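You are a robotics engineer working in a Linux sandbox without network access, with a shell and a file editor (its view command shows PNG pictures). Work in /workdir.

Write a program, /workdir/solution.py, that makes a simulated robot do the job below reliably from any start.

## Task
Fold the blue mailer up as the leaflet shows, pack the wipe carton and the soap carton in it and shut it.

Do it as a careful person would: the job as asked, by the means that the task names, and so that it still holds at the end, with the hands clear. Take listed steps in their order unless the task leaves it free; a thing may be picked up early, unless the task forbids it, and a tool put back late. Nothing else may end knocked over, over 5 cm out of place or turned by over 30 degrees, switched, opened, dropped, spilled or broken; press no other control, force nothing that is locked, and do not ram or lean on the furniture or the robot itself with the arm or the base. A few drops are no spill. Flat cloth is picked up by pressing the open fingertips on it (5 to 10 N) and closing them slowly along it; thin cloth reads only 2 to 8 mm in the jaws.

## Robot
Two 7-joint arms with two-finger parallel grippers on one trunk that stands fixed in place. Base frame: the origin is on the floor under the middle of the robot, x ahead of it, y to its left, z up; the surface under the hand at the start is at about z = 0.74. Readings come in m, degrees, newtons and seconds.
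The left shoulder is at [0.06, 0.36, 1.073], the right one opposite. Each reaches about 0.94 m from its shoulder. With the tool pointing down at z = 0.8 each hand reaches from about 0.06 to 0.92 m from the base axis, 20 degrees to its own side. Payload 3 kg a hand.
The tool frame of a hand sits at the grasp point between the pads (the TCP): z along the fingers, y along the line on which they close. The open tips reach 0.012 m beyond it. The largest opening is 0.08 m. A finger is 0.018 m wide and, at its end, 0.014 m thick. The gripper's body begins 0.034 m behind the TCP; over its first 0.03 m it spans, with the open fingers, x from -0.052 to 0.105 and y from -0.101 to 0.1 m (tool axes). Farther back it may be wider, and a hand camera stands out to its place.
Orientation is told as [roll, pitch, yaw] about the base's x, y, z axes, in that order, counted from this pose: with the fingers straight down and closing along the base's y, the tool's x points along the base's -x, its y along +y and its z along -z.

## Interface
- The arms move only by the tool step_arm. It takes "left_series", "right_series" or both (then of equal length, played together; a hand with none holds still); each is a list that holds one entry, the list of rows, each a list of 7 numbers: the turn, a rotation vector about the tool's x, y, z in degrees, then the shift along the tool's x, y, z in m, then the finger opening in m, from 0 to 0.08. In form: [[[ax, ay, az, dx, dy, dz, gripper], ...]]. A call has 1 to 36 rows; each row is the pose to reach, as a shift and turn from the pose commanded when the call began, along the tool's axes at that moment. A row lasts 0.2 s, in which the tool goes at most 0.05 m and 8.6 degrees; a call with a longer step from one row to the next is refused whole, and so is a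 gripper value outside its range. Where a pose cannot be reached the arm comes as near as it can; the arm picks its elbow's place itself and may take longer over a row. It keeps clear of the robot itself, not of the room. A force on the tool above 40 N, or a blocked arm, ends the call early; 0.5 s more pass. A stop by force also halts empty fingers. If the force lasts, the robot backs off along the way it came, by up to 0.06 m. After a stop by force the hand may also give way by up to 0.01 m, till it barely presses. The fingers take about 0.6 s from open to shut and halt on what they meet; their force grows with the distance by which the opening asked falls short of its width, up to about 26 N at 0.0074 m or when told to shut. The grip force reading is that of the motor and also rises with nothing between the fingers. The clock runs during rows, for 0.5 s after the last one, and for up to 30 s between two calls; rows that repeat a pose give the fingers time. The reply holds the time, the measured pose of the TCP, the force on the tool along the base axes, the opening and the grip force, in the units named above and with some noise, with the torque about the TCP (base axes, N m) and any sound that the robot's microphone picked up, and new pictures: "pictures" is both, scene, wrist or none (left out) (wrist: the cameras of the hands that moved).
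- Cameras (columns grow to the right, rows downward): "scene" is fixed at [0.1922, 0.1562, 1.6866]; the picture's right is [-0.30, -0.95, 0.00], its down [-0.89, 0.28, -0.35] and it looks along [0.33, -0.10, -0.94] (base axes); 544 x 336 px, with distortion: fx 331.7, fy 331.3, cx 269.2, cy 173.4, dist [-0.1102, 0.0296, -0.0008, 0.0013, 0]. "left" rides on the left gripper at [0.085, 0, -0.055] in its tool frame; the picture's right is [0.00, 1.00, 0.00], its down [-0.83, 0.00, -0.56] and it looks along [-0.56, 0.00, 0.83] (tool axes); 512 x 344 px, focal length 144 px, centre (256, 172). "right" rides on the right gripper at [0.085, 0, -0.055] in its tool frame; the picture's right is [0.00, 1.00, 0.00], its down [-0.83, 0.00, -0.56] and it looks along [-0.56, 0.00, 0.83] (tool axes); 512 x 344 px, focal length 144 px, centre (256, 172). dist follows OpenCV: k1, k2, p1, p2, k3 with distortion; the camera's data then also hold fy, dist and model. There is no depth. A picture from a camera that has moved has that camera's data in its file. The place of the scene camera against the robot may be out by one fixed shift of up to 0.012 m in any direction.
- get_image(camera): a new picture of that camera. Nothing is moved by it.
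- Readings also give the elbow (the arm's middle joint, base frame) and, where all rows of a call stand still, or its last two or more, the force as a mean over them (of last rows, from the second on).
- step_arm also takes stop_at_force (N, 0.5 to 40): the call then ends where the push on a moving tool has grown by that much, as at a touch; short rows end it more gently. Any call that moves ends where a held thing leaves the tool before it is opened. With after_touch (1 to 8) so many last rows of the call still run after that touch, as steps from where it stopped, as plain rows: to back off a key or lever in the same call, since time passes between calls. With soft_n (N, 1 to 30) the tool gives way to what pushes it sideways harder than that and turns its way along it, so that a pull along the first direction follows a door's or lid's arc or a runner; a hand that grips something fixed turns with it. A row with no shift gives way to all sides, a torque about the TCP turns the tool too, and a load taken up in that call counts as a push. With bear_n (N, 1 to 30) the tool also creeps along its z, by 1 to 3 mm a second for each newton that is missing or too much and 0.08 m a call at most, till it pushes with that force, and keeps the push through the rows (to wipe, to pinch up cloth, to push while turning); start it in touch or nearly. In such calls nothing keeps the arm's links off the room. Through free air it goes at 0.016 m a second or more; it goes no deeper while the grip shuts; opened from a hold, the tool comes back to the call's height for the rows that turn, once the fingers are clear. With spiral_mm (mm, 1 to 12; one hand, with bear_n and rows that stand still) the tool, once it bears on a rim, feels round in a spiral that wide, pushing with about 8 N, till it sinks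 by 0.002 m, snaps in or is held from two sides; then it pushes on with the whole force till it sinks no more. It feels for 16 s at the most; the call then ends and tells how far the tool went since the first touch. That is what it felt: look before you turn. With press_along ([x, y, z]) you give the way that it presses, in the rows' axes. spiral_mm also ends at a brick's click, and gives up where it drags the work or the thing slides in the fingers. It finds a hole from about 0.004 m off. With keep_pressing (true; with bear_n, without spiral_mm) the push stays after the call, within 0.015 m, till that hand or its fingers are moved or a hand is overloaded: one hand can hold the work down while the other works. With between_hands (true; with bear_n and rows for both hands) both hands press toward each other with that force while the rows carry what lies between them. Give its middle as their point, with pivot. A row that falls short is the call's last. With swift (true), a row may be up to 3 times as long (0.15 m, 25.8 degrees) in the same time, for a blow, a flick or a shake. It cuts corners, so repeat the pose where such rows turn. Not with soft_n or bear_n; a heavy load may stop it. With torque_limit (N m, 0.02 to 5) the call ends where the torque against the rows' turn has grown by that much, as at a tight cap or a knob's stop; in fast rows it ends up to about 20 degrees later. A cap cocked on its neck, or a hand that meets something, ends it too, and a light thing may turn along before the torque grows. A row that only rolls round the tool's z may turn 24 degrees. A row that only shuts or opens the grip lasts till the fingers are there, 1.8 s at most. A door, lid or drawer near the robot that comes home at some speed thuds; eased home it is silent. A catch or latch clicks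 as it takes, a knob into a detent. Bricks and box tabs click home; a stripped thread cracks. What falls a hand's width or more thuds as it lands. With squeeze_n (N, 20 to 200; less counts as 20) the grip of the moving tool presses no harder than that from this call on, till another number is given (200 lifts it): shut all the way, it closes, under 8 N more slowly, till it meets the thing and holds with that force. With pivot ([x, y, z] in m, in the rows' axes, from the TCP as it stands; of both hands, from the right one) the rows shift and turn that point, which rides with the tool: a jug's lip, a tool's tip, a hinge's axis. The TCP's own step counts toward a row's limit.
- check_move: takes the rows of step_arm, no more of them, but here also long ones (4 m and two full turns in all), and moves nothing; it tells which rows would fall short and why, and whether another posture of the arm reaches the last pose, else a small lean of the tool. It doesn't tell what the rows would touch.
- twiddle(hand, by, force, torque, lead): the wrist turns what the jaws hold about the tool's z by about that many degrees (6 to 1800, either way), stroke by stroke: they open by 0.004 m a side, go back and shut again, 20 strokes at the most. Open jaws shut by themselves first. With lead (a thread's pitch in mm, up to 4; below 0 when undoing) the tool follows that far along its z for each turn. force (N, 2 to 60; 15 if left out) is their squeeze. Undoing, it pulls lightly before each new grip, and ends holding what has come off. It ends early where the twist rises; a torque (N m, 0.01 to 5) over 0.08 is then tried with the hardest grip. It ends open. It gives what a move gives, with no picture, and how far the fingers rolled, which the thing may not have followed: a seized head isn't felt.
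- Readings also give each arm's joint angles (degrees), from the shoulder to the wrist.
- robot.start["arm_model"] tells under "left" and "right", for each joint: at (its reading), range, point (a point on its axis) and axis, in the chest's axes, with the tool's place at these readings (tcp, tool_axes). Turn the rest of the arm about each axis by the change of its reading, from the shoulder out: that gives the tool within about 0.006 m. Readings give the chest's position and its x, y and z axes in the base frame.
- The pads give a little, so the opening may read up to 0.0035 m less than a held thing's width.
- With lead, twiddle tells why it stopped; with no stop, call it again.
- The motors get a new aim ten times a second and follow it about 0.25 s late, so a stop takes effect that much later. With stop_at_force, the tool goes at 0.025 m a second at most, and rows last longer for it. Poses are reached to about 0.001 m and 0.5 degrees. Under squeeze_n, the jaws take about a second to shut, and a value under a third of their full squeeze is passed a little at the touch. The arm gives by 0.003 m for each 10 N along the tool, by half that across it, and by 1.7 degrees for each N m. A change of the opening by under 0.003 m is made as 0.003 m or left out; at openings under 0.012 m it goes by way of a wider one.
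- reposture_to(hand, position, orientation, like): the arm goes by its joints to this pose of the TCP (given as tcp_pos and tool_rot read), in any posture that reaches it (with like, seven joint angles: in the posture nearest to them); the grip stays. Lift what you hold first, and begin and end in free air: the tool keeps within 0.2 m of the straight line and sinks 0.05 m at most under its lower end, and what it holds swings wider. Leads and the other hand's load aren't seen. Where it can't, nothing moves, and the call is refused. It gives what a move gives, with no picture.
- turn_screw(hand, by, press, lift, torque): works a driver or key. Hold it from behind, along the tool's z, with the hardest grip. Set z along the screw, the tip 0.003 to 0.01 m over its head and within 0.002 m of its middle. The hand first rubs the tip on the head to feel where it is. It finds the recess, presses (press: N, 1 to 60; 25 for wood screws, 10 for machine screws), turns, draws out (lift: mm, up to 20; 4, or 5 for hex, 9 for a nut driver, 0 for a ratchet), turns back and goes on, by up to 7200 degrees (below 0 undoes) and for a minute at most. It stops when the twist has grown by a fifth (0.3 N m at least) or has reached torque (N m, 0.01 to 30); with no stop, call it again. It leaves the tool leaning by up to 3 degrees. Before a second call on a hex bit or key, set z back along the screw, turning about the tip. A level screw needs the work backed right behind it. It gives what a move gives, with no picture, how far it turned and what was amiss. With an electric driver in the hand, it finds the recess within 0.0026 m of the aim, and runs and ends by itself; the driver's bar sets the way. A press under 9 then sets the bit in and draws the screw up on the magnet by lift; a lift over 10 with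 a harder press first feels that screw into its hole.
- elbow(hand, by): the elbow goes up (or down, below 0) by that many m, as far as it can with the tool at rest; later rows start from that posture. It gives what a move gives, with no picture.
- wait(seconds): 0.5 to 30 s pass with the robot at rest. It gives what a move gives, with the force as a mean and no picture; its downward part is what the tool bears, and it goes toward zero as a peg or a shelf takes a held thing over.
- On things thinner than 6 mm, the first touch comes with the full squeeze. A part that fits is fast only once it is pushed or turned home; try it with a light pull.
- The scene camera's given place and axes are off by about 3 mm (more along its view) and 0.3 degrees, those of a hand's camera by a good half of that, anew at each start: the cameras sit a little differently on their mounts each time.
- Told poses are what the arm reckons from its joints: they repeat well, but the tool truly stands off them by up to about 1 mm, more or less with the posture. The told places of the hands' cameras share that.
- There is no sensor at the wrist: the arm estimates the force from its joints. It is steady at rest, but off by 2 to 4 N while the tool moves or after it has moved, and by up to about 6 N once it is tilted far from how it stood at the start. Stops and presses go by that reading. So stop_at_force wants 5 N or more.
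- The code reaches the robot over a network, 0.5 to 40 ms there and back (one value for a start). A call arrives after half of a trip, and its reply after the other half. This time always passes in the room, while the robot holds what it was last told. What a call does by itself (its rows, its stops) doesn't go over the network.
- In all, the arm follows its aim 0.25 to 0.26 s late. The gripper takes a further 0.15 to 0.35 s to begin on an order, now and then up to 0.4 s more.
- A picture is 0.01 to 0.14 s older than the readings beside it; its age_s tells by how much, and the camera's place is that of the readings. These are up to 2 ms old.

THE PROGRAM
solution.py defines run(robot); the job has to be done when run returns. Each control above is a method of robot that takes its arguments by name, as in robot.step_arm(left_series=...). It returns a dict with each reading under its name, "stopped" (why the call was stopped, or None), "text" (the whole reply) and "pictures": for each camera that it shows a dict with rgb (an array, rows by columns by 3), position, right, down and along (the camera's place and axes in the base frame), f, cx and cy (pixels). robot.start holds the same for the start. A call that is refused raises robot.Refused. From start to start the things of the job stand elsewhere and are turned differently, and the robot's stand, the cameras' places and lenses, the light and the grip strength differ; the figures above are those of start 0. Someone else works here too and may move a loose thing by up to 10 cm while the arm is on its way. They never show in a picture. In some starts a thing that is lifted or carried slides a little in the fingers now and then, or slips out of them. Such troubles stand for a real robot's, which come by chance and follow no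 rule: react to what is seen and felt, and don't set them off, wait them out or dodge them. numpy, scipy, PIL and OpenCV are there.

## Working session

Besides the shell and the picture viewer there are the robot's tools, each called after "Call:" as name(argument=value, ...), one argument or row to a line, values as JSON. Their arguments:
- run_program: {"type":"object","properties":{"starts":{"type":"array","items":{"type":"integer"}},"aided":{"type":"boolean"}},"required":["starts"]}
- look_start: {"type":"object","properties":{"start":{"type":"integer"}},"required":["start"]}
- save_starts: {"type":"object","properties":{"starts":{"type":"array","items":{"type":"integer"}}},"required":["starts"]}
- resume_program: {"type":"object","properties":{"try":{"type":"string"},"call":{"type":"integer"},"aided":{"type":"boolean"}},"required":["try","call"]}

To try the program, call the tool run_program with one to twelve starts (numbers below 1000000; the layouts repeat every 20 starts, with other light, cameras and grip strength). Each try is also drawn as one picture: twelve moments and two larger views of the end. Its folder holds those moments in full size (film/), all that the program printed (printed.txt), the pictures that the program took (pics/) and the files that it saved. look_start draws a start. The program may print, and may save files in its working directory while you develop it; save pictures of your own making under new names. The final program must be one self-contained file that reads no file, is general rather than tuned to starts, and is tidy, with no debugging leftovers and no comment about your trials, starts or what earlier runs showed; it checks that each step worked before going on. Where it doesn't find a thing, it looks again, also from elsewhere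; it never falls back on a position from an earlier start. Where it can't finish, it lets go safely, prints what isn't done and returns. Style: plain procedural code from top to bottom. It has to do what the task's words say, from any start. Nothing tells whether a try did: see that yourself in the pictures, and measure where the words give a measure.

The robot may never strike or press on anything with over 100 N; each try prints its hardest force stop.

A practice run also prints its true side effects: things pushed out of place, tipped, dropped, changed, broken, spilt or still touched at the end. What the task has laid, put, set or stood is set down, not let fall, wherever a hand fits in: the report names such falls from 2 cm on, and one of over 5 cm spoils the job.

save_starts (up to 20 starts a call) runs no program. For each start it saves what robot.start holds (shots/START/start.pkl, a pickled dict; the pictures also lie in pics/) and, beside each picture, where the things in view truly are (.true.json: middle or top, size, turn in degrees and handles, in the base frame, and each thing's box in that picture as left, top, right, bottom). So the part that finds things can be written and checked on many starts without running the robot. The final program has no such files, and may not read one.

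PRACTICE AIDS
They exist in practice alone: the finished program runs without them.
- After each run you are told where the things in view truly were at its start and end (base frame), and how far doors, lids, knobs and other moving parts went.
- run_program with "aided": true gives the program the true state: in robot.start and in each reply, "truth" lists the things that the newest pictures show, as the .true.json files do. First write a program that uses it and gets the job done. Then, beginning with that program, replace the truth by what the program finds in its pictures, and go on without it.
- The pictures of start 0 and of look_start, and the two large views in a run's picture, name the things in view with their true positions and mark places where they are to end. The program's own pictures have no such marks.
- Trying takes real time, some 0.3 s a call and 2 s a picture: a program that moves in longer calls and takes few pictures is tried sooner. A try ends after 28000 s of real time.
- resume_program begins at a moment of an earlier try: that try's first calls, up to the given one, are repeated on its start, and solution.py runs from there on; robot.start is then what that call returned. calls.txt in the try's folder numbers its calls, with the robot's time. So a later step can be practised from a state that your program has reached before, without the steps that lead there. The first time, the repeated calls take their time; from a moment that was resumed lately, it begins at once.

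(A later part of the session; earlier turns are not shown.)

```bash
cd /workdir && cat steps.py
```

```text
# ---------------------------------------------------------------- handling card

def corner(across, along, height, gap):
    """A point on one of the four outer edges of the pair of fingers, `height` back from their tips."""
    return across * (8.8 + 0.05 * height), along * (gap / 2 + 14 + 0.34 * height), height


def sweep(plan, first, last, side=1, step=6):
    """Poses that keep a finger against the outside of a panel, from one stage of a plan to another.

    A row of the plan's keys holds the stage, the creases' angles, the touched point of the blank, its height on the
    finger, and the hand's heading, lean and roll. If the plan names no corner of the fingers, the nearest one touches."""
    keys = np.array(plan["keys"], float)
    poses = []
    for stage in np.linspace(first, last, int(abs(last - first) / 4) + 2):
        *angles, u, v, height, heading, lean, roll = [np.interp(stage, keys[:, 0], k) for k in keys.T[1:]]
        axes, shift = panel_frames(dict(zip(plan["creases"], angles)))[plan["creases"][-1]]
        if "corner" in plan:
            at, off = corner(*plan["corner"], height, plan["gap"]), 0
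        else:
            at, off = (0, 0, 0), np.abs(axes[:, 2] @ turn("ZYX", [heading, -lean, roll])) @ corner(1, 1, 0, plan["gap"])
        poses.append(pose(axes @ [u, v, -1.5 - off] + shift, heading, lean, roll, plan["gap"], at, side, step))
    return poses


def gripping(angles, point, way, gap, side, back=0, camera=-90):
    """The pose with this point of the tuck flap between the fingers, which point `way` on the flat blank."""
    axes, shift = panel_frames(angles)["tuck"]
    tool = axes @ turn("ZYZ", [way, 90, camera])
    heading, pitch, roll = Rot.from_matrix(tool @ DOWN).as_euler("ZYX", degrees=True)
    return pose(axes @ [*point, 0] + shift - back * tool[:, 2], heading, -pitch, roll, gap, side=side, step=22)


def feel_height(hand, touching):
    """Whether a surface is felt a little past a pose that should just touch it. If so, correct the height of the mailer's frame."""
    move({hand: [touching, (touching[0] - [0, 0, 2.2], *touching[1:3], 0.55)]})
    error = measured(hand)[0][2] - touching[0][2]
    expect(error < 2.6, "something is under the fingers")
    if error > -1.8:
        S["origin"] = S["origin"] + [0, 0, error]
    return error > -1.8


def pressing(side, spot, height=3.0, step=0.7):
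    """The holding hand's pose with its fingertips on a spot (u, v, heading, lean, gap) of flat card."""
    u, v, heading, lean, gap = spot
    return pose((u, v, height), heading, lean, 0, gap, (8.8, 0, 0), -side, step)


def press_down(side, spot, force):
    worker, holder = hands_of(side)
    move({holder: [pressing(side, spot, 100, 40)]})
    check_place(worker)
    move({holder: [pressing(side, spot, 16, 30), pressing(side, spot, 5, 3)]}, jolts=0)
    expect(feel_height(holder, pressing(side, spot)), "the card is not under the fingers")
    move({holder: [pushing(holder, pressing(side, spot), f) for f in ((0, 0, 0.6 * force[2]), force)]})
    check_place(worker)


def let_go(side, spot):
    worker, holder = hands_of(side)
    move({worker: [back_off(worker)], holder: [pressing(side, spot, step=2), pressing(side, spot, 110, 30)]})


def flap_paths(plan, spot, side, stage):
    """The ways of both hands while one raises a flap and the other presses on a spot."""
    poses, held = sweep(plan, plan["keys"][0][0], stage, side), pressing(side, spot)
    worker, holder = hands_of(side)
    return {worker: [*route(plan["way_in"], side), above(poses[0]), *poses[::3], above(poses[len(poses) // 2])],
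            holder: [above(held), held, above(held)]}


def edge_push(plan, side):
    """The heading of a hand that stands square to a plan's edge, and the force with which it pushes on that edge."""
    face = plan["corner"][0]
    heading = plan["keys"][0][-3] + face * np.degrees(2.6 / (plan["gap"] + 28))
    return heading, -face * plan["push"] * turn("z", side * heading)[:, 0]


def raise_flap(plan, side, stage):
    """Get a finger behind the edge of a flap that lies on the table, and raise the flap to a stage of its plan.

    One corner of the fingertips lifts the edge by friction while the other stays down; then that one takes over."""
    hand = hands_of(side)[0]
    first, *_, u, v, _, start, _, roll = plan["keys"][0]
    face, gap, span = plan["corner"][0], plan["gap"], plan["gap"] + 28
    square, force = edge_push(plan, side)
    across, along = turn("z", square).T[:2]

    def at(out, z, tilt=-1.0, step=1.0):
        point = np.array([u, v, z]) + span * along + face * out * across
        return pose(point, 2 * square - start, 2 * face, tilt, gap, corner(face, 1, 0, gap), side, step)

    move({hand: route(plan["way_in"], side, gap, 40) + [at(8, 90, step=40), at(8, 20, step=30), at(8, 2.5, step=4)]}, jolts=0)
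    feel_height(hand, at(8, 0, step=0.6))   # there is nothing to feel where the edge overhangs the table
    move({hand: [at(8, 1), at(6, 0.4), at(2, 0.4)]})
    inward = S["axes"] @ force / plan["push"]
    for out in np.arange(0.5, -9, -1.5):
        move({hand: [at(out, 0.4, step=0.75)]})
        lag = (S[hand][0] - measured(hand)[0]) @ inward
        if lag > 1.7:
            break
    expect(lag > 1.7, "the flap's edge is not where it was seen")
    S["origin"] = S["origin"] - (out + lag) * inward

    move({hand: [pushing(hand, at(0, 0.4, step=0.6), force)]})
    move({hand: [pushing(hand, at(0, 0.8 + span * np.sin(np.radians(roll)), roll, 0.8), force + [0, 0, 1.5])]})
    move({hand: [pushing(hand, sweep(plan, first, first, side, 0.5)[0], force)]})
    poses = sweep(plan, first, 40, side)
    fading = np.interp(np.linspace(0, 1, len(poses)), [0.4, 1], [1, 0.3])
    move({hand: [pushing(hand, p, force * f) for p, f in zip(poses, fading)] + sweep(plan, 40, stage, side)})


def slide_mailer(x, y, heading):
    """Slide the mailer by its front wall to this place on the table. The hand leans, so that the wall's edge cannot catch in its pads."""
    side = 1 if S["heading"] + S["origin"][1] / 5 > 0 else -1
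    (hand, idle), slant = hands_of(side), np.clip(90 - S["seen"]["front"], 0, 15)

    def at(z, gap, step):
        return pose((-64 - z * np.radians(slant), 35, z), -90, 10, slant, gap, side=side, step=step)

    here = box_place()
    set_box(x, y, heading)
    there = at(40, 0, 10)
    set_box(*here)
    get_ready({hand: [at(110, 50, 40), at(40, 0, 20), there]})
    move({hand: [at(110, 50, 40)]})
    check_place(idle)
    move({hand: [at(40, 50, 20)], idle: [above(parked(idle), 110)]}, jolts=0)
    move({hand: [at(40, 0, 20)]})
    expect(1 < opening(hand) < 6, "the front wall is not between the fingers")
    set_box(x, y, heading)
    move({hand: [there], idle: [above(parked(idle), 110)]})
    move({hand: [at(40, 50, 20)]})
    move({hand: [at(110, 50, 30)]})
    look()


def centre_mailer():
    """Slide the mailer to where both arms reach it well, as far as the table and the cartons leave room."""
    here = box_place()
    reach = 110 if "outer+" in S["angles"] else 240
    card = np.array(list(product((-66, 0, 66), np.linspace(-reach, reach, 17), [0])))
    fingers = np.array([*product((-40, 0, 40), (-reach - 18, reach + 18), [0]), (-90, -100, 0), (-90, 100, 0)])

    def placed(points, place):
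        return points @ turn("z", place[2]).T + [*place[:2], S["table"]]

    def cost(place):
        on_way = np.vstack([placed(card, p) for p in np.linspace(here, place, 6)[1:]])
        return (np.sum(((place - MIDDLE) / [25, 35, 5]) ** 2) + 6 * np.sum(~on_table(placed(fingers, place)))
                + max(15 - room_from_cartons(np.vstack([on_way, placed(fingers, place)])), 0))

    goal = min(np.array(list(product(range(395, 520, 10), range(-60, 91, 15), range(-12, 13, 4))), float), key=cost)
    if cost(here) > cost(goal) + 0.7:
        slide_mailer(*goal)


# ---------------------------------------------------------------- front and back wall

BACK_WALL = dict(creases=["back", "lid", "wing+"], corner=(1, -1), gap=0, push=6, way_in=[], keys=[
    (2, 1.8, 0, 0, 241.2, 107, 4.5, 15, 0, 15),
    (10, 7, 4, 0, 241.2, 107, 4.5, 10, -5, 6),
    (25, 20, 9, 0, 241.2, 107, 5, -15, 0, -8),
    (45, 40, 10, 3, 237, 119, 10, -60, 22, -10),
    (65, 60, 10, 4, 234, 127, 18, -80, 35, -5),
    (105, 100, 10, 4, 234, 127, 18, -80, 35, 0)])
FRONT_CREASE = dict(creases=["front"], corner=(1, -1), gap=30, keys=[
    (12, 12, -126.8, 29, 9, -180, 0, 0),
    (90, 90, -126.8, 29, 13, -180, 0, 0),
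    (90.1, 90.1, -114, 29, 0, -180, 0, 0),
    (160, 160, -114, 29, 0, -180, 0, 0)])
BACK_CREASE = dict(creases=["back", "lid", "tuck"], corner=(1, -1), gap=30, keys=[
    (20, 20, 0, 0, 315, -29, 22, 0, 0, 0),
    (45, 45, 0, 0, 309, -29, 22, 0, 0, 0),
    (82, 82, 9, 2, 309, -29, 22, 0, 0, 0),
    (82.1, 82.1, 9, 2, 287, -29, 0, 0, 0, 0),
    (150, 150, 11, 2, 287, -29, 0, 0, 5, 0)])


def raise_front_wall():
    """Lift the front wall off the table, at the end that lies farther from the table's edge.

    Either hand can do it with either face of its fingers; the way that leaves the arms most room comes first."""
    ways = []
    for face, side in product((1, -1), repeat=2):
        v = 50 * side * (1 if S["heading"] < 0 else -1)
        keys = [(angle, angle, -126.8, v + 29 * face, 5.5, -90 - face * (90 + skew), -face * lean, roll) for angle, skew, lean, roll in (
            (6, 2.6, 0, 6.4), (14, 2.6, 9, 3), (30, 1, 9, 0), (45, 0, 0, 0), (62, 0, 0, 0))]
        plan = dict(creases=["front"], corner=(face, -1), gap=30, push=9.5, way_in=[(-143, 50, 90, -90 - 90 * face)], keys=keys)
        ways.append((plan, (50, -v, -180, 21, 60), side))
    plan, spot, side = sorted(ways, key=lambda way: -choose_postures(flap_paths(*way, 58))[0])[S["failures"] // 2]
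    get_ready(flap_paths(plan, spot, side, 58))
    press_down(side, spot, -0.5 * edge_push(plan, side)[1] - [0, 0, 23])
    raise_flap(plan, side, 58)
    worker = hands_of(side)[0]
    move({worker: dwell(sweep(plan, 58, 58, side), 2.5) + [(S[worker][0] - S["axes"] @ [28, 0, 15], *S[worker][1:], 5)]})
    let_go(side, spot)


def crease(plan, name, side, most, way_in):
    """Fold a raised wall far over, so that it stays standing."""
    worker, holder = hands_of(side)
    spot, first = (0, 205, -90, 8, 75), max(S["seen"][name] - 9, plan["keys"][0][0])
    place, *rest = sweep(plan, first, first, side, 25)[0]
    start = (place + S["axes"][:, 0] * 6 * PANELS[name][2][0], *rest)
    way_in = way_in + [above(start, 70), start]
    get_ready({worker: way_in + sweep(plan, first, most, side)[::3], holder: [pressing(side, spot)]})
    press_down(side, spot, (0, 0, -21))
    move({worker: way_in + dwell(sweep(plan, first, most, side, 18), 5) + sweep(plan, most, 64, side, 18)})
    let_go(side, spot)


def crease_front_wall():
    crease(FRONT_CREASE, "front", 1 if S["heading"] > 0 else -1, 149, [])


def raise_back_wall():
    """Lift the back wall with the lid, by the edge of a wing that no carton lies against."""
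    spot = (-35, 0, 0, 3, 75)

    def room(side):
        fingers = sweep(BACK_WALL, 2, 2, side)[0][0]
        return min(choose_postures(flap_paths(BACK_WALL, spot, side, 96))[0], 3 * (room_from_cartons(fingers[None]) - 36))

    side = sorted((-1, 1), key=room, reverse=True)[S["failures"] // 3]
    get_ready(flap_paths(BACK_WALL, spot, side, 96))
    press_down(side, spot, -0.5 * edge_push(BACK_WALL, side)[1] - [0, 0, 23])
    raise_flap(BACK_WALL, side, 96)
    move({hands_of(side)[0]: dwell(sweep(BACK_WALL, 96, 96, side), 3.5) + sweep(BACK_WALL, 96, 45, side, 14)})
    let_go(side, spot)


def crease_back_wall():
    centre_mailer()
    side = 1 if S["origin"][1] + 4 * S["heading"] > 20 else -1
    crease(BACK_CREASE, "back", side, 138, route([(120, 200, 230, -30)], side, 30, 40))


# ---------------------------------------------------------------- ears and side walls

BACK_EAR = [(52, 215, 50, -88, 15, 0), (49, 141, 22, -83, 24, -4), (13, 142, 26, -75, 21, -6), (-2, 113, 29, -49, 12, -2),
            (-4, 76, 32, -24, 2, -2), (7, 46, 30, -8, 2, -2), (18, 19, 29, -11, 4, -5)]
FRONT_EAR = [(-95, 145, 80, -25, 5, 0), (-95, 141, 18, -25, 13, 0), (-64, 149, 18, -25, 16, -3), (-43, 146, 21, -25, 12, -10),
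             (-20, 126, 27, -25, 5, -11), (-12, 103, 26, -22, 0, -6), (-24, 72, 22, -12, -9, -4)]
SIDE_WALL = dict(creases=["outer+", "top+", "inner+"], corner=(-1, -1), gap=0, push=6, way_in=[], keys=[
    (3, 3, 0.3, 0.3, -14, 235, 4.5, -84.7, 0, 11),
    (12, 9, 3, 3, -14, 235, 4.5, -84.7, 12, 4),
    (25, 19, 6, 6, -14, 235, 5, -90, 18, 0),
    (45, 39, 6, 6, -14, 235, 8, -90, 15, 0),
    (60, 54, 6, 6, -14, 235, 18, -90, 10, 0)])
# Rows of the inner fingertip's v and z, the hand's roll and its opening.
ROLL_OVER = [(114, 105, 0, 0), (106, 99, -38, 80), (78, 90, -36, 80), (68, 78, -21, 66)]
ROLL_DOWN = [ROLL_OVER[-1], (66, 72, -20, 43), (63, 51, -8, 44), (62.5, 23, 0, 44), (82, 22, 0, 23), (77, 22, 0, 29)]


def fold_ears(side):
    """Fold the back ear and then the front ear of one side in."""
    centre_mailer()
    worker, holder = hands_of(side)
    spot = (0, 185 if side > 0 else 170, -90, 14, 75)
    back, front = route(BACK_EAR, side, 80), route(FRONT_EAR, side)
    get_ready({worker: back + front, holder: [pressing(side, spot)]})
    press_down(side, spot, (0, 0, -16))
    move({worker: route(BACK_EAR[:1], side, 80, 35) + dwell(back[1:], 4.5)})
    move({worker: route(BACK_EAR[5:3:-1] + [(-8, 90, 34, -20, 3, -2)], side, 80, 12) + route([(-20, 100, 90, -10, 3, -2)], side, 80, 25)
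          + route(FRONT_EAR[:2], side, 0, 20)})
    move({worker: dwell(front[2:], 4.5) + route(FRONT_EAR[5:3:-1] + [(-20, 150, 30, 0, 0, -10)], side, step=12)})
    let_go(side, spot)


def astride(side, v, z, roll=0, gap=44, step=8):
    """The pose of fingers that stand astride a side wall, with the tip of the inner one at v and z."""
    return pose((-6, v, z), 0, 2, roll, gap, (0, -gap / 2, 0), side, step)


def on_front(side, z=40, gap=0, step=20):
    """The holding hand's pose with the front wall between its fingers."""
    return pose((-64, 58, z), -90, 18, 0, gap, side=-side, step=step)


def roll_side_wall(side):
    """Raise a side flap, roll its inner wall down over the ears and press its tabs into their slots.

    The other hand holds the front wall, and then, while no side wall does so yet, it keeps the back wall upright."""
    worker, holder = hands_of(side)
    raised = min(S["seen"].get("outer+" if side > 0 else "outer-", 0), 50)
    if raised < 12:
        centre_mailer()
    loose = not {"outer+", "outer-"} & set(S["angles"])
    slant = S["seen"]["back"] + 0.7 * S["seen"]["lid"]

    def on_tuck(wall, gap, back=0, bend=0):
        return gripping(dict(back=wall, lid=bend, tuck=bend), (280, 60), 215, gap, -side, back)

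    over = route([(0, 150, 103, -45, 3)], side) + [astride(side, *key) for key in between(ROLL_OVER)]
    down = [astride(side, *key) for key in between(ROLL_DOWN)]
    get_ready({worker: (sweep(SIDE_WALL, 3, 60, side) + over + down)[::3], holder: [on_front(side)]})
    move({holder: [on_front(side, 100, 60, 40)]})
    check_place(worker)
    move({holder: [on_front(side, 40, 60)]}, jolts=0)
    move({holder: [on_front(side)]})
    expect(1 < opening(holder) < 6, "the front wall is not between the fingers")
    if raised < 12:
        move({holder: [pushing(holder, on_front(side, step=1), -0.5 * edge_push(SIDE_WALL, side)[1] - [0, 0, 10])]})
        raise_flap(SIDE_WALL, side, 60)
    else:
        over = route([(0, 265, 110, -90), (0, 265, raised + 15, -90)], side, 0, 30) + sweep(SIDE_WALL, raised, 60, side) + over
    move({worker: dwell(over, 1), holder: [on_front(side, step=1)]})
    if loose:
        move({holder: [on_front(side, 40, 60)]})
        move({holder: [on_front(side, 100, 60), on_tuck(slant, 80, 70), on_tuck(slant, 80)]})
        move({holder: [on_tuck(slant, 0)]})
        expect(1 < opening(holder) < 6, "the tuck flap is not between the fingers")
        move({holder: [on_tuck(90, 0, 0, 3)]})
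    move({worker: down}, jolts=1)
    move({holder: [on_tuck(87.5, 0, 0, 3) if loose else on_front(side, 40, 7)]})   # leave the side wall room between the ends
    lock_side_wall(side)
    move({holder: [on_tuck(88, 60, 0, 2) if loose else on_front(side, 40, 50)]})
    move({holder: [back_off(holder)]})


def lock_side_wall(side):
    """Squeeze the doubled wall shut and press it down with the palm till both tabs have clicked home.

    The hand rises as it squeezes, so that the tabs ride over the floor, and then eases its grip to bring them over their slots."""
    hand = hands_of(side)[0]

    def at(z, width, gap, step=3):
        return (*astride(side, 104.5 - width, z, 0, width)[:2], gap, step)

    for eased in (7.5, 8.5, 6, 8):
        move({hand: dwell([at(22, 20, 0)], 0.6) + dwell([at(26, 11, 0, 1.5)], 0.6)})
        move({hand: [at(25, 10, eased)]})
        move({hand: dwell([at(13, 10, eased, 1)], 1)})
        move({hand: dwell([at(13, 12, 23)], 1) + [at(22, 12, 23, 1.5), at(13, 12, 23), at(13, 12, 23), at(22, 24, 27)]})
        if S["clicks"] >= 2:
            break
    move({hand: dwell([at(24, 50, 60, 8)], 0.6) + [at(110, 50, 60, 20)]})


# ---------------------------------------------------------------- packing

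LANE = 275   # this far from the mailer's middle a hand gets past the wing of the lid


def find_carton(name):
    """Where a carton lies. If the last look missed it, look from higher up and from above each side of the table."""
    for side, place in product((1, -1), ((-20, 250, 290), (120, 300, 290), (-20, 380, 290))):
        if name not in S["cartons"]:
            hand = hands_of(side)[0]
            move({hand: [above(parked(hand), 130), pose(place, -45, gap=80, side=side)]})
            spot = spot_carton(name, [photo(hand), photo("scene")])
            move({hand: [above(parked(hand), 130), parked(hand)]})
            if spot is not None:
                S["cartons"][name] = spot
    expect(name in S["cartons"], f"the {name} cannot be found")
    return S["cartons"][name]


def over_carton(spot, side):
    """The u, v and heading, mirrored for that side, of a hand that takes a carton across its width."""
    u, v = in_box_frame(*spot[:2])
    return u, side * v, (side * (spot[2] - S["heading"]) + 150) % 180 - 150


def room_wanted(u, v, heading):
    """How far the mailer has to go aside for a hand to come down here."""
    hand = np.array([(0, y) for y in range(-90, 91, 30)] + [(-90, 0), (-45, 0), (35, 0)]) @ turn("z", heading)[:2, :2].T + [u, v]
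    card = np.array([(64, y) for y in range(0, 151, 15)] + [(x, 105) for x in range(-66, 67, 22)])
    return next(way for way in range(0, 999, 10) if np.linalg.norm(hand[:, None] + [0, way] - card, axis=2).min() > 42)


def lane_wanted(u, v, side):
    """How far the mailer has to go aside for a carton that lies here to be carried past the lid over bare table."""
    lane = np.array([(x, side * (LANE + 20), 0) for x in np.linspace(-28, max(u - 70, 0), 6)]) @ S["axes"].T + S["origin"]
    return next(way for way in range(0, 999, 10) if LANE - way < v + 10 or on_table(lane - side * way * S["axes"][:, 1]).all())


def pack(name, slot):
    """Lay a carton lengthwise in the mailer, `slot` to the left of its middle.

    A long carton nudges the foot of the lid on its way in, so that it ends at the back wall and leaves the tuck flap room."""
    spot = find_carton(name)
    side = 1 if in_box_frame(*spot[:2])[1] > 0 else -1
    (hand, idle), width, slid = hands_of(side), CARTONS[name][1], 0
    way = max(room_wanted(*over_carton(spot, side)), lane_wanted(*over_carton(spot, side)[:2], side))
    if way:
        slide_mailer(*(S["origin"] - side * (way + 15) * S["axes"][:, 1])[:2], S["heading"])

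    def at(z, gap, step, least=0):
        u, v, heading = over_carton(spot, side)
        return pose((u, max(v, least), z), heading, gap=gap, at=(-LEAD, 0, 0), side=side, step=step)

    def in_slot(u, z, gap, step):
        return pose((u - slid, side * slot, z), 0, 3, gap=gap, side=side, step=step)

    def carry(poses):
        move({hand: poses}, jolts=0, squeeze_n=24)   # a hard grip crushes a carton
        expect(abs(opening(hand) - width) < 6, f"the {name} is not in the hand")

    gate = pose((-28, LANE, 90), 0, 3, side=side, step=25)
    get_ready({hand: [at(130, 80, 40, LANE), at(6, 80, 20), gate, in_slot(0, 23, 0, 6)]})
    move({hand: [at(130, 80, 40, LANE)]})
    for height in (110, 60, 32, 32, 32):
        move({hand: [at(height, 80, 30)]})
        before, spot = spot, spot_again(name, spot, photo(hand))
        expect(not room_wanted(*over_carton(spot, side)), f"the {name} lies too near the mailer")
        if height == 32 and np.linalg.norm((spot - before)[:2]) < 4:
            break
    move({hand: [at(28, 80, 20), at(6, 80, 6)]}, jolts=0)
    carry([at(6, 0, 20)])
    check_place(idle)
    try:
        carry([at(40, 0, 15), at(45, 0, 25, LANE), gate])
        check_place(idle)
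        slid = slid_by(name, hand)
        expect(abs(slid) < 12, f"the {name} has slid in the hand")
        carry([in_slot(-16, 90, 0, 25), in_slot(-8, 82, 0, 6), in_slot(5, 82, 0, 3), in_slot(2.5, 82, 0, 3), in_slot(2.5, 23, 0, 6)])
    except Trouble:
        move({hand: dwell([above(S[hand], S["table"] + 110 - S[hand][0][2])], 1)})
        if opening(hand) > width - 6:   # still in the hand: put it back
            carry([gate, at(45, 0, 25, LANE), at(40, 0, 25), at(8, 0, 8)])
        raise
    move({hand: [in_slot(2.5, 23, width + 9, 6)]})
    move({hand: [in_slot(-5, 100, width + 9, 25), pose((-25, 120, 140), 0, 3, gap=width + 9, side=side, step=25)]}, squeeze_n=200)


# ---------------------------------------------------------------- the lid

TUCK = dict(creases=["back", "tuck"], gap=0, keys=[
    (20, 89, 20, 300, 64, 0, -5, -10, -60),
    (60, 89, 60, 296, 64, 0, 5, -15, -60),
    (100, 89, 100, 300, 64, 0, 20, -15, -62),
    (135, 89, 135, 293, 68, 0, 29, -17, -66),
    (165, 89, 165, 294, 70, 0, 35, -17, -70)])
WING = dict(creases=["back", "wing+"], gap=0, keys=[
    (-25, 89, -25, 178, 130, 0, -112, 72, 0),
    (30, 89, 30, 178, 133, 0, -100, 72, 0),
    (80, 89, 80, 178, 130, 0, -90, 74, 0),
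    (100, 89, 100, 178, 148, 0, -90, 76, 0),
    (160, 89, 160, 178, 138, 0, -95, 80, 0)])
# Rows of the lid's angle, the hand's roll and its opening.
LID = [(0, 0, 80), (15, 12, 80), (30, 20, 80), (58, 0, 80), (58, 0, 64), (59, 8, 47), (67, 20, 49), (79, 6, 66), (83, 0, 80), (89, 0, 80)]


def bearing(side, v, z=63.8, step=1):
    """The holding hand's pose with its open fingertips on top of the front wall."""
    return pose((-65, v, z), 0, 15, 0, 80, side=-side, step=step)


def bear_on_front(side, v):
    holder = hands_of(side)[1]
    check_place(holder)
    move({holder: route([(-90, 200, 130, -60, 5)], -side, 80, 40) + [bearing(side, v, 110, 40), bearing(side, v, 75, 15)]}, jolts=0)
    move({holder: [bearing(side, v, 68, 7), pushing(holder, bearing(side, v), (0, 0, -19))]})
    expect(measured(holder)[0][2] - S[holder][0][2] > 3, "the front wall is not under the fingers")


def leave_front(side, v):
    move({hands_of(side)[1]: [bearing(side, v, step=2), bearing(side, v, 110, 20)] + route([(-90, 200, 130, -60, 5)], -side, 80, 40)})


def bend_tuck():
    """Turn the tuck flap forward between the fingers, then push it on down."""
    def at(angle, gap, back=0):
        return gripping(dict(back=89, tuck=angle), (290, 64), 245, gap, 1, back, 90)

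    if S["seen"]["tuck"] < 30:
        centre_mailer()
    way_in = route([(-60, 240, 240, -20, 0, -20), (20, 200, 290, 20, -35, -50)], 1, 60, 40)
    get_ready({"left": way_in + [at(0, 60, 60), at(0, 0), at(45, 0), at(85, 0)] + sweep(TUCK, 20, 157)[::3], "right": [bearing(1, 35)]})
    move({"left": way_in + [at(0, 60, 60)]})
    bear_on_front(1, 35)
    if S["seen"]["tuck"] < 30:
        move({"left": [at(0, 60)]})
        move({"left": [at(0, 0)]})
        move({"left": dwell([at(angle, 0) for angle in range(5, 90, 5)], 1)})
        move({"left": [at(75, 40)]})
        move({"left": [at(60, 40, 55)]})
    move({"left": [above(at(45, 0, 55), 30)] + sweep(TUCK, 20, 24, 1, 25)})
    move({"left": dwell(sweep(TUCK, 24, 157), 5) + sweep(TUCK, 157, 70, 1, 12)})
    move({"left": [back_off("left", 110), way_in[0]]})
    leave_front(1, 35)


def bend_wing(side):
    worker, holder = hands_of(side)
    way_in = route([(40, 240, 150, -100, 45), (110, 185, 125, -112, 72)], side, 0, 35)
    get_ready({worker: way_in + sweep(WING, -25, 157, side)[::3], holder: [bearing(side, 20)]})
    move({worker: way_in})
    bear_on_front(side, 20)
    move({worker: dwell(sweep(WING, -25, 157, side, 12), 5) + sweep(WING, 157, 100, side, 12)})
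    move({worker: [back_off(worker, 110)]})
    leave_front(side, 20)


def shut_lid():
    """With the fingers astride the lid's end, bring it down, squeeze the tuck flap in past the front wall and press it home."""
    def at(angle, roll, gap, step=8):
        axes, shift = panel_frames(dict(back=90.5, lid=angle))["lid"]
        return pose(axes @ [205, 10, -1.5] + shift, -90, 0, roll, gap, (0, gap / 2, 0), 1, step)

    first = np.clip(S["seen"]["lid"], 0, 54) if S["seen"]["lid"] > 15 else 0
    keys = [(first, min(first, 15), 80)] + [key for key in LID if key[0] >= first]
    place, *rest = at(*keys[0], 15)
    start = (place + S["axes"] @ [7, 0, 9], *rest)
    way_in = route([(10, 150, 230, -90)], 1, 80, 40) + [above(start, 78), start]
    get_ready({"left": way_in + [at(*key) for key in keys]})
    move({"left": way_in[:-1]})
    check_place("right")
    move({"left": [way_in[-1], at(*keys[0], 2)]})
    for pair in zip(keys, keys[1:]):
        move({"left": [at(*key) for key in between(pair)]})
    move({"left": dwell([at(93 - S["failures"] % 2, 0, 80, 1)], 3)})   # lightly: after a hard press the lid springs up again
    move({"left": [at(87, 0, 80, 0.4), above(at(87, 0, 80), 100)]})
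```

```bash
cd /workdir && cat head.py card.py main.py dev.py; cat t45.py t44.py; grep -h -o ".\{80\}out of reach.\{200\}" -r runs/082*/calls.txt | head
```

```text
"""Fold the blue mailer, pack the wipe carton and the soap carton in it, and shut it.

Lengths are in mm and angles in degrees. The mailer's frame stands on the table under the middle of its base,
with u toward the lid and v to the left. Steps are written for the left hand; side -1 mirrors them.
Folded card springs back, so each crease is folded well past square and held there for a while.
"""
import re
from itertools import product

import cv2
import numpy as np
from scipy.ndimage import binary_propagation, map_coordinates
from scipy.optimize import least_squares
from scipy.spatial.transform import Rotation as Rot

HANDS = ("left", "right")
CAMERAS = (*HANDS, "scene")
SHOULDERS = {"left": (60, 360, 1073), "right": (60, -360, 1073)}
CARTONS = {"wipe carton": (115, 54, 18), "soap carton": (85, 52, 18)}
DOWN = np.diag([-1.0, 1.0, -1.0])   # the tool's axes with the fingers straight down
TIP = 12.0                          # the fingertips reach this far beyond the TCP
MIDDLE = (445, 0, 0)                # x, y and heading at which both arms reach the mailer best
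LEAD = 8.0                          # a carton is held with its middle this far ahead of the fingers
WOOD = (138, 115, 83)               # pictures are balanced so that the table has this colour
MARGIN = 2.0                        # edge points are taken this many pixels outside the card
S = {}                              # the robot, its last reply, the commanded poses and what is known of the things


class Trouble(Exception):
    """A step cannot go on as planned."""


def turn(axes, degrees):
    return Rot.from_euler(axes, degrees, degrees=True).as_matrix()


def expect(condition, complaint):
    if not condition:
        raise Trouble(complaint)


# ---------------------------------------------------------------- the mailer

# The blank, lying flat: parent, a point of the crease, the way from it into the panel, outline.
PANELS = {
    "base": (None, (0, 0), (1, 0), [(-64, -103), (64, -103), (64, 103), (-64, 103)]),
    "front": ("base", (-64, 0), (-1, 0), [(-126.8, -100), (-64, -100), (-64, 100), (-126.8, 100)]),
    "back": ("base", (64, 0), (1, 0), [(64, -100), (127, -100), (127, 100), (64, 100)]),
    "lid": ("back", (127, 0), (1, 0), [(127, -93), (251.5, -93), (251.5, 93), (127, 93)]),
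    "tuck": ("lid", (251.5, 0), (1, 0), [(251.5, -88), (295, -88), (309, -74), (309, 74), (295, 88), (251.5, 88)]),
}
EAR = [(67, 100), (67, 157), (70, 160), (109, 160), (122.8, 135), (125.2, 100)]
for sign, mark in ((1, "+"), (-1, "-")):
    for name, parent, crease, outline in (
            ("front ear", "front", 100, [(-u, v) for u, v in EAR]),
            ("back ear", "back", 100, EAR),
            ("outer", "base", 103, [(-65, 103), (65, 103), (65, 166.3), (-65, 166.3)]),
            ("top", "outer" + mark, 166.3, [(-61, 166.3), (61, 166.3), (61, 173.1), (-61, 173.1)]),
            ("inner", "top" + mark, 173.1, [(-61.4, 173.1), (61.4, 173.1), (58.3, 235.3), (-58.3, 235.3)]),
            ("wing", "lid", 92, [(128, 92), (139, 116), (159.5, 134), (182.4, 146.2), (226, 146.2), (246.5, 92)])):
        PANELS[name + mark] = (parent, (0, sign * crease), (0, sign), [(u, sign * v) for u, v in outline])


def panel_frames(angles):
    """For each panel, the turn and shift that take its points from the flat blank to the folded one."""
    frames = {"base": (np.eye(3), np.array([0, 0, 1.5]))}
    for name, (parent, crease, way, _) in list(PANELS.items())[1:]:
        fold = Rot.from_rotvec(np.array([way[1], -way[0], 0]) * np.radians(angles.get(name, 0))).as_matrix()
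        axes, shift = frames[parent]
        crease = np.array([*crease, 0.0])
        frames[name] = (axes @ fold, shift + axes @ (crease - fold @ crease))
    return frames


def set_box(x, y, heading):
    S["origin"], S["heading"], S["axes"] = np.array([x, y, S["table"]]), heading, turn("z", heading)


def box_place():
    return np.r_[S["origin"][:2], S["heading"]]


def in_box_frame(x, y):
    return (([x, y, 0] - S["origin"]) @ S["axes"])[:2]


# ---------------------------------------------------------------- the job

def find_mailer():
    """Find the flat blank, and let it show how the cameras sit."""
    early = [view_of(camera, picture) for camera, picture in S["robot"].start["pictures"].items()]
    set_box(*MIDDLE)
    search_mailer(early, range(-180, 180, 15))
    if fit_mailer(early, {})[2] < 0.4:
        set_box(*MIDDLE)   # not seen yet: the hands look for it from both sides of the middle
    first = S["origin"]
    look()
    S["table views"] = S["views"] + early
    calibrate(S["table views"] if np.linalg.norm(S["origin"] - first) < 8 else S["views"])


def on_side(angles, mark):
    return {name + mark: angle for name, angle in angles.items()}


EARS = {"front ear": 85, "back ear": 85}
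WALL = {"outer": 90, "top": 90, "inner": 90}
# What to do, how, the angles that it leaves, and what has to be seen or heard at least.
STEPS = [
    ("raise the front wall", raise_front_wall, (), {"front": 32}, {"front": 14}),
    ("crease the front wall", crease_front_wall, (), {"front": 84, "front ear+": 0, "front ear-": 0}, {"front": 72}),
    ("raise the back wall", raise_back_wall, (), {"back": 45, "lid": 0, "tuck": 0}, {"back": 25}),
    ("crease the back wall", crease_back_wall, (), {"back": 75}, {"back": 66}),
    ("fold the left ears", fold_ears, (1,), on_side(EARS, "+"), {"front ear+": 45, "back ear+": 45}),
    ("fold the right ears", fold_ears, (-1,), on_side(EARS, "-"), {"front ear-": 45, "back ear-": 45}),
    ("roll the right wall", roll_side_wall, (-1,), on_side(WALL, "-") | {"front": 90, "back": 89}, {"outer-": 78, "clicks": 2}),
    ("roll the left wall", roll_side_wall, (1,), on_side(WALL, "+"), {"outer+": 78, "clicks": 2}),
    ("pack the wipe carton", pack, ("wipe carton", 34), {}, {"wipe carton": True}),
    ("pack the soap carton", pack, ("soap carton", -34), {}, {"soap carton": True}),
    ("bend the tuck flap", bend_tuck, (), {"tuck": 91}, {"tuck": 60}),
    ("bend the left wing", bend_wing, (1,), {"wing+": 90}, {"wing+": 60}),
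    ("bend the right wing", bend_wing, (-1,), {"wing-": 90}, {"wing-": 60}),
    ("shut the lid", shut_lid, (), {"lid": 90}, {"lid": 86, "shut": True}),
]


def carry_out(what, step, arguments, angles, least):
    """Do a step and look whether it worked; try again if it did not."""
    S["clicks"] = 0
    for failures in range(5):
        S["failures"] = failures
        try:
            step(*arguments)
        except (Trouble, S["robot"].Refused) as trouble:
            print(f"Trying to {what}: {trouble}")
            get_clear()
        look(angles)
        found = S["seen"] | {"clicks": S["clicks"], "shut": is_shut(S["views"])} | {name: is_packed(name, S["views"]) for name in CARTONS}
        if all(found[name] >= value for name, value in least.items()):
            S["angles"] = S["angles"] | angles
            return
    raise Trouble("it did not work in five tries")


def run(robot):
    S.update(robot=robot, last=robot.start, table=740.0, angles={}, clicks=0, errors=dict.fromkeys(CAMERAS, np.zeros(6)))
    for hand in HANDS:
        S[hand] = (*measured(hand), 80)
    left = list(STEPS)
    try:
        find_mailer()
        while left:
            carry_out(*left[0])
            left.pop(0)
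        print("The mailer is folded, packed and shut.")
    except (Trouble, robot.Refused) as trouble:
        print(f"Stopped: {trouble}. Not done: {', '.join(step[0] for step in left)}.")


# ---------------- development aids
import pickle, sys, time
np.set_printoptions(precision=1, suppress=True, linewidth=200)
TR = {}; LOG = []; N = [0]; STATES = {}; RESUME = None; UNTIL = 99; FAKE = False
SHORT={'front':'fw','back':'bw','lid':'l','tuck':'tf'}
for m,n in (('+','l'),('-','r')):
    for a,b in (('front ear','fe'),('back ear','be'),('outer','ow'),('top','wt'),('inner','iw'),('wing','lw')): SHORT[a+m]=n+b
def note(r):
    for t in r.get('truth', []):
        n = t['name']
        if 'now' in t: TR[''.join(w[0] for w in n.split()[2:])] = t['now']
        else: TR[n] = t
class Spy:
    def __init__(s, robot): s.r = robot; s.start = robot.start; s.Refused = robot.Refused
    def __getattr__(s, name):
        def call(**k):
            N[0] += 1
            r = getattr(s.r, name)(**k); note(r)
            f = sys._getframe(1); w = []
            while f and f.f_code.co_name != 'carry_out': w.append(f.f_code.co_name + ':%d' % f.f_lineno); f = f.f_back
            if name != 'get_image':
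                if False and any(x.startswith('get_ready') for x in w): note(s.r.get_image(camera='scene')); N[0] += 1
                LOG.append(dict(n=N[0], name=name, k=k, w=w, r={k: v for k, v in r.items() if k != 'pictures'}, c={h: S[h] for h in HANDS}, o=S['origin'], a=S['axes'], tr=dict(TR)))
                extra = [l for l in r['text'].splitlines() if not l.startswith(('t:', 'left_', 'right_', 'chest', 'left joints', 'right joints', 'pictures', 'stops so', 'truth'))]
                if extra and extra != ['heard: click, click']: print(' !%d' % N[0], ' '.join(extra).replace('(the readings are from after the stop)','').replace('the force on the tool passed its limit','F').replace('; the commanded pose is now the measured one','')[:130])
            return r
        return call
_look, _carry, _run, _find = look, carry_out, run, find_mailer
NOTES = []; _slid = slid_by
def slid_by(name, hand):
    r = _slid(name, hand); print('slid', r, end=' '); return r
def look(hoped=None):
    _look(hoped); o = []
    if 'blue mailer' in TR:
        t = TR['blue mailer']; o += ['e', np.r_[S['origin'][:2], S['heading']] - [*(1000*np.array(t['centre'][:2])), t['yaw']+90]]
    NOTES.append(' '.join(map(str, ['  ', N[0], np.round(np.r_[S['origin'][:2], S['heading']]).astype(int), *o, *['%s %.0f/%.0f' % (SHORT[k], S['seen'][k], TR.get(SHORT[k], np.nan)) for k in hoped or {} if k in S['seen']], 'q%.2f' % fit_mailer(S['views'], S['seen'])[2], 'c%d' % len(S['cartons'])])))
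def carry_out(what, *a):
    i = [s[0] for s in ALL].index(what)
    STATES[i] = dict(call=N[0], step=i, box=[*map(float, S['origin'][:2]), float(S['heading'])], angles=S['angles'], errors={k: v.tolist() for k, v in S['errors'].items()})
    if i >= UNTIL: raise SystemError
    NOTES.append('%d %s @%d t%.0f' % (i, what.replace(' the', ''), N[0], S['last']['t']))
    if FAKE and i in FAKE:
        d = np.random.default_rng(i + N[0]); b = d.uniform(0, 6.28); r = d.uniform(30, 100)
        set_box(*(S['origin'][:2] + r * np.array([np.cos(b), np.sin(b)])), S['heading'] + d.uniform(-12, 12)); print(i, '%.0f@%.0f' % (r, np.degrees(b)), end=' ')
    _carry(what, *a)
def find_mailer():
    if not RESUME: return _find()
    N[0] = RESUME['call']; S['angles'] = RESUME['angles']; S['errors'] = {k: np.array(v) for k, v in RESUME['errors'].items()}; set_box(*RESUME['box'])
    look(); S['table views'] = S['views']
ALL = list(STEPS); PROVOKE = False; _dwell = dwell
def dwell(p, t):
    if PROVOKE and sys._getframe(1).f_code.co_name == 'shut_lid' and not S['failures'] and STATES[13]['call'] % 4 == 1:
        print('pressing hard'); return _dwell([(p[0][0] - [0, 0, 6], *p[0][1:])], t)
    return _dwell(p, t)
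_between = between
def between(k, *a):
    if PROVOKE and k[-1] == LID[-1] and not S['failures'] and STATES[13]['call'] % 2 == 0: raise Trouble('provoked')
    return _between(k, *a)
def run(robot):
    robot.start.setdefault('arm_model', {'left': {'at': [9.05, 0.97, 6.12, 127.7, -0.14, 51.32, 15.28], 'range': [[-164.0, 164.0], [-99.0, 99.0], [-164.0, 164.0], [6.0, 174.0], [-164.0, 164.0], [-33.0, 179.0], [-209.0, 119.0]], 'point': [[0.06, 0.36, 0.0], [0.06, 0.36, 0.0], [0.0653, 0.3592, 0.316], [0.1449, 0.3376, 0.3146], [0.484, 0.2453, 0.1391], [0.484, 0.2453, 0.1391], [0.5689, 0.2222, 0.0321]], 'axis': [[0.0, 0.0, -1.0], [0.1573, 0.9875, 0.0], [-0.0168, 0.0027, -0.9999], [0.2616, 0.9652, -0.0018], [-0.7533, 0.2054, 0.6247], [0.2631, 0.9648, 0.0001], [-0.0003, 0.0, 1.0]], 'slides': [False, False, False, False, False, False, False], 'tcp': [0.5689, 0.2222, -0.0679], 'tool_axes': [[-1.0, -0.0005, -0.0003], [-0.0005, 1.0, 0.0], [0.0003, 0.0, -1.0]]}, 'right': {'at': [5.62, -0.67, 4.88, 119.41, 0.06, 61.19, 10.48], 'range': [[-164.0, 164.0], [-99.0, 99.0], [-164.0, 164.0], [6.0, 174.0], [-164.0, 164.0], [-33.0, 179.0], [-209.0, 119.0]], 'point': [[0.06, -0.36, 0.0], [0.06, -0.36, 0.0], [0.0563, -0.3604, 0.316], [0.1374, -0.3453, 0.3169], [0.5075, -0.2768, 0.2046], [0.5075, -0.2768, 0.2046], [0.5941, -0.2608, 0.0977]], 'axis': [[0.0, 0.0, 1.0], [-0.098, 0.9952, 0.0], [-0.0116, -0.0011, 0.9999], [-0.1823, 0.9832, -0.001], [0.8621, 0.1594, -0.481], [-0.1818, 0.9833, -0.0001], [0.001, 0.0001, -1.0]], 'slides': [False, False, False, False, False, False, False], 'tcp': [0.5943, -0.2608, -0.0023], 'tool_axes': [[-1.0, 0.0001, -0.001], [0.0, 1.0, 0.0001], [0.001, 0.0001, -1.0]]}})
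    if RESUME: del STEPS[:RESUME['step']]
    note(robot.start)
    try: _run(Spy(robot)); l = TR.get('l'); S['robot'].wait(seconds=30); photo('scene'); print('lid', l, TR.get('l'))
    except SystemError: pass
    finally: pickle.dump((LOG, STATES), open('log.pkl', 'wb')); open('notes.txt', 'w').write('\n'.join(NOTES))
from t28 import *
keep = choose_postures
def choose_postures(P):
    r, post = keep(P); o = np.zeros((0, 3)); t = []
    for h in P:
        why.clear(); rest = parked(h)
        x, o = rehearse(h, post.get(h, np.array(S['last'][h + '_joint angles'])), [rest] + P[h] + [rest], o); k = int(np.argmin([w[0] for w in why])); m = why[k]; t.append('%s %.0f%s @%d/%d %s from %s' % (h[0], m[0], m[1], k, len(why), m[2], post.get(h, '')))
    print('%.1f' % r, *t); return r, post
import t28; t28.choose_postures = choose_postures
for d in sys.argv[1:]: state('runs/' + d, 0); print(box_place()); paths_of(0)
from t28 import *
d = 'runs/080_start409'; state(d, 8)
BODY = np.array([*product((-35, 35), (-101, 101), (-34, -100)), *product((105,), (-45, 45), (-34, -100)), *product((-55, 55), (-55, 55), (-100, -200)), (0, 55, 12), (0, -55, 12)])
for place in ((430, 0, 0), (440, 110, 0), (440, 170, -38), (520, -40, 12), (380, -20, -20)):
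    set_box(*place)
    for hand in HANDS:
        P = {s: posture(hand, s) for s in range(-45, 76, 15)}; R = []
        for (s, a), (t, b) in product(P.items(), repeat=2):
            if s >= t: continue
            K = between([a, P[0], b] if abs(a - b).max() > 190 else [a, b], 6); r = []
            for q in K:
                p, ax, _, bulk = arm(hand, q)
                l = (p + BODY @ ax.T - S['origin']) @ S['axes']
                dist = np.minimum(np.linalg.norm(np.maximum(np.abs(l - [64, 0, 100]) - [0, 146, 70], 0), axis=1), np.linalg.norm(np.maximum(np.abs(l - [35, 0, 100]) - [30, 93, 145], 0), axis=1))
                r.append((dist.min(), s, t, l[dist.argmin()].round().tolist(), l[:, 2].min()))
            R.append((*min(r)[:4], min(x[4] for x in r)))
        print(place, hand, *['%.0f %d>%d %s low %.0f |' % r for r in sorted(R)[:3]], 'lowest %.0f' % min(r[4] for r in R))
```

```bash
cd /workdir && cat t28.py && grep -h "out of reach" -r runs/08*/printed.txt runs/07*/printed.txt | cut -c1-260 | head -20
```

```text
"""rehearsal scores of every candidate posture"""
import os; os.environ['OMP_NUM_THREADS']=os.environ['OPENBLAS_NUM_THREADS']='1'
import pickle,glob,sys,numpy as np,types
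src=open('prog.py').read().replace("rooms.append(min(","rooms.append(MIN(joints,")
why=[]
def MIN(j,*a): why.append((min(a),'L46oesdaxyz'[int(np.argmin(a))],j)); return min(a)
exec(src)
np.set_printoptions(precision=0,suppress=True,linewidth=200)
class Got(Exception): pass
def grab(paths): raise Got(paths)
def state(d,k,place=None):
    L,ST=pickle.load(open(d+'/log.pkl','rb')); st=ST[k]; name=STEPS[k][1].__name__
    e=next(e for e in L if e['n']>st['call'] and not any(w.startswith(('centre','slide')) for w in e['w']))
    prev=[x for x in L if x['n']<e['n']][-1]
    n=int(d.split('start')[1])
    S.update(robot=types.SimpleNamespace(start=pickle.load(open('shots/%d/start.pkl'%(n%20),'rb'))),last=prev['r'],table=740.,angles=st['angles'],failures=0,clicks=0,cartons={})
    S['seen']=dict(st['angles']); S['seen'].setdefault('tuck',0)
    set_box(*(place if place is not None else (*e['o'][:2],np.degrees(np.arctan2(e['a'][1,0],e['a'][0,0])))))
    for h in HANDS: S[h]=(*measured(h),80)
def paths_of(k):
    g=globals(); keep=g['get_ready'],g['centre_mailer']; g['get_ready']=grab; g['centre_mailer']=lambda:None
    try: STEPS[k][1](*STEPS[k][2])
    except Got as x: return x.args[0]
    finally: g['get_ready'],g['centre_mailer']=keep
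if __name__=='__main__':
    d=glob.glob('runs/%s*'%sys.argv[1])[0]; k=int(sys.argv[2]); state(d,k); P=paths_of(k); print(box_place())
    hand=list(P)[0]; poses=P[hand]; rest=parked(hand); high=above(rest,150); o=np.zeros((0,3))
    def show(t,j,ps):
        why.clear(); r=rehearse(hand,j,ps,o)[0]; m=min(why,key=lambda w:w[0]); J=np.array([w[2] for w in why])
        print(t,j,'%.1f'%r,'%.0f'%m[0],m[1],m[2],'maxstep',np.abs(np.diff(J,axis=0)).max())
        if len(sys.argv)>3 and str(t)==sys.argv[3]:
            for w in why: print('    %.0f'%w[0],w[1],w[2])
    show('now',np.array(S['last'][hand+'_joint angles']),poses+[rest])
    for swing in range(-45,76,15):
        guess = np.array([-70 * np.sign(swing), abs(swing), 90 * np.sign(swing), 140, -swing, 50, swing - 75.0])
        show(swing,follow(hand,guess,*high[:2],8),[high,rest]+poses+[rest])
 !46 left hand out of reach, approached as far as the arm can: row 4 (row 4: the arm would meet the other arm; short by 0.013 m and 0.0
 !291 left hand out of reach, approached as far as the arm can: row 15 (row 15: the arm would meet the other arm; short by 0.0 m and 10.
 !294 left hand out of reach, approached as far as the arm can: row 2 (row 2: the arm would meet the other arm; short by 0.023 m and 0.0
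 !295 right hand out of reach, approached as far as the arm can: row 1 (row 1: the arm would meet the other arm; short by 0.025 m and 0.
 !304 right hand out of reach, approached as far as the arm can: row 9 (row 9: the arm is stretched; short by 0.005 m and 1.0 degrees)
 !310 left hand out of reach, approached as far as the arm can: row 4 (row 4: the arm would meet the other arm; short by 0.007 m and 0.0
 !312 left hand out of reach, approached as far as the arm can: row 1 (row 1: the arm would meet the other arm; short by 0.02 m and 0.0 
 !313 right hand out of reach, approached as far as the arm can: row 1 (row 1: the arm would meet the other arm; short by 0.025 m and 0.
 !314 right hand out of reach, approached as far as the arm can: row 1 (row 1: the arm is stretched; short by 0.039 m and 4.0 degrees)
 !318 right hand out of reach, approached as far as the arm can: row 1 (row 1: the arm is stretched; short by 0.038 m and 8.0 degrees)
 !321 left hand out of reach, approached as far as the arm can: row 4 (row 4: the arm would meet the other arm; short by 0.039 m and 0.0
 !323 left hand out of reach, approached as far as the arm can: row 1 (row 1: the arm would meet the other arm; short by 0.023 m and 0.0
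 !324 right hand out of reach, approached as far as the arm can: row 1 (row 1: the arm would meet the other arm; short by 0.017 m and 0.
 !325 left hand out of reach, approached as far as the arm can: row 1 (row 1: the arm would meet the other arm; short by 0.01 m and 1.0 
 !329 right hand out of reach, approached as far as the arm can: row 1 (row 1: the arm is stretched; short by 0.038 m and 8.0 degrees)
 !332 left hand out of reach, approached as far as the arm can: row 2 (row 2: the arm would meet the other arm; short by 0.008 m and 1.0
 !334 left hand out of reach, approached as far as the arm can: row 2 (row 2: the arm would meet the other arm; short by 0.026 m and 0.0
 !335 right hand out of reach, approached as far as the arm can: row 1 (row 1: the arm would meet the other arm; short by 0.02 m and 0.0
 !336 right hand out of reach, approached as far as the arm can: row 1 (row 1: the arm is stretched; short by 0.035 m and 4.0 degrees)
 !340 right hand out of reach, approached as far as the arm can: row 1 (row 1: the arm is stretched; short by 0.026 m and 5.0 degrees)
```

```bash
cd /workdir && python3 t45.py 082_start412 077_start320 077_start326; cat runs/082_start412/printed.txt | cut -c1-200 | head -30
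```

```text
[440. 169. -38.]
-3.2 l -6s @9/23 [-104.   24.   99.  168.  -58.   28. -167.] from [-105.   25.  112.  101.  -23.   89. -119.] r 20a @6/15 [ 19.  52.  35.  88.  -8.  50. -94.] from 
-14.7 r 22o @13/24 [ 36.  66.  44.  77. -60.  60. -49.] from [-75.  36. 132. 115. -26.  90.  11.] l -17a @10/18 [ -45.   80.   73.  117.  -77.   88. -150.] from [ -84.   55.  116.   98.  -50.  106. -100.]
-6.6 l -96 @12/23 [ 36.  23. -34. 168. -43. -22.  11.] from [  97.   18. -116.  102.   16.   86. -149.] r 21a @9/18 [ 11.  57.  45.  87. -20.  52. -87.] from [ 12. -23.  22. 117.   8.  85. -20.]
-9.4 r 8L @10/21 [ 65.  57.   3.  75. -13.  53. 115.] from  l -12a @10/18 [ -47.   86.   76.  117.  -82.   94. -149.] from [-80.  62. 119.  97. -56. 111. -97.]
[433. 154. -25.]
-20.3 l -22s @16/23 [-106.   15.  102.  171.  -87.   17. -124.] from [-114.   38.  125.  111.  -31.   93.  -99.] r 23a @7/15 [  27.   58.   25.   82.   -3.   51. -111.] from 
0.7 r 19o @10/21 [ 55.  48.  14.  96. -32.  38. -68.] from  l -3a @10/18 [ -44.   71.   68.  120.  -68.   77. -140.] from [-103.   49.  123.  110.  -40.  100.  -91.]
6.2 l 3L @17/23 [ 150.   25. -122.  172.   51.   27.  -59.] from [ 112.   26. -135.  112.   18.   87. -141.] r 11e @10/18 [  3.  82.  64.  79. -53.  64. -88.] from [-75.  46. 133. 119. -32.  96.   0.]
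4.5 r 16o @10/21 [ 65.  48.   3.  93. -16.  43. 107.] from  l 1a @10/18 [ -44.   71.   68.  120.  -68.   77. -140.] from [-103.   49.  123.  110.  -40.  100.  -91.]
[432. 149. -29.]
-9.0 l -11s @9/23 [  64.  -15.  -57.  173.  -41.   20. -162.] from [ 115.   22. -134.  110.   15.   86. -141.] r 22a @6/15 [  22.   49.   30.   89.   -3.   53. -105.] from 
-4.6 r 19o @10/21 [ 53.  49.  16.  94. -33.  40. -64.] from  l -8a @10/18 [ -42.   72.   68.  119.  -69.   79. -143.] from [-98.  49. 120. 107. -41. 100. -95.]
11.2 l 8L @16/23 [141.  14. -98. 170.  86.  18. -70.] from [ 103.   28. -126.  109.   22.   88. -147.] r 11a @10/18 [  1.  81.  64.  83. -54.  61. -83.] from [-74.  46. 133. 119. -32.  95.   5.]
-1.1 r 16o @10/21 [ 64.  49.   4.  90. -17.  45. 111.] from  l -4a @10/18 [ -42.   72.   68.  119.  -69.   79. -143.] from [-98.  49. 120. 107. -41. 100. -95.]
 !18 stopped in row 14 (left hand): the arm was blocked (arm near the robot's body)
Trying to raise the front wall: stopped in row 14 (left hand): the arm was blocked (arm near the robot's body); the commanded pose is now the measured one
 !37 stopped in row 14 (left hand): the arm was blocked (arm near the robot's body)
Trying to raise the front wall: stopped in row 14 (left hand): the arm was blocked (arm near the robot's body); the commanded pose is now the measured one
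hits [] refused 0 hop time [1.9 2.  2.2 2.3 2.3] posture error [2.6 7.1]
slid 2.0 slid 1.0 The mailer is folded, packed and shut.
lid 90.9 90.9
```

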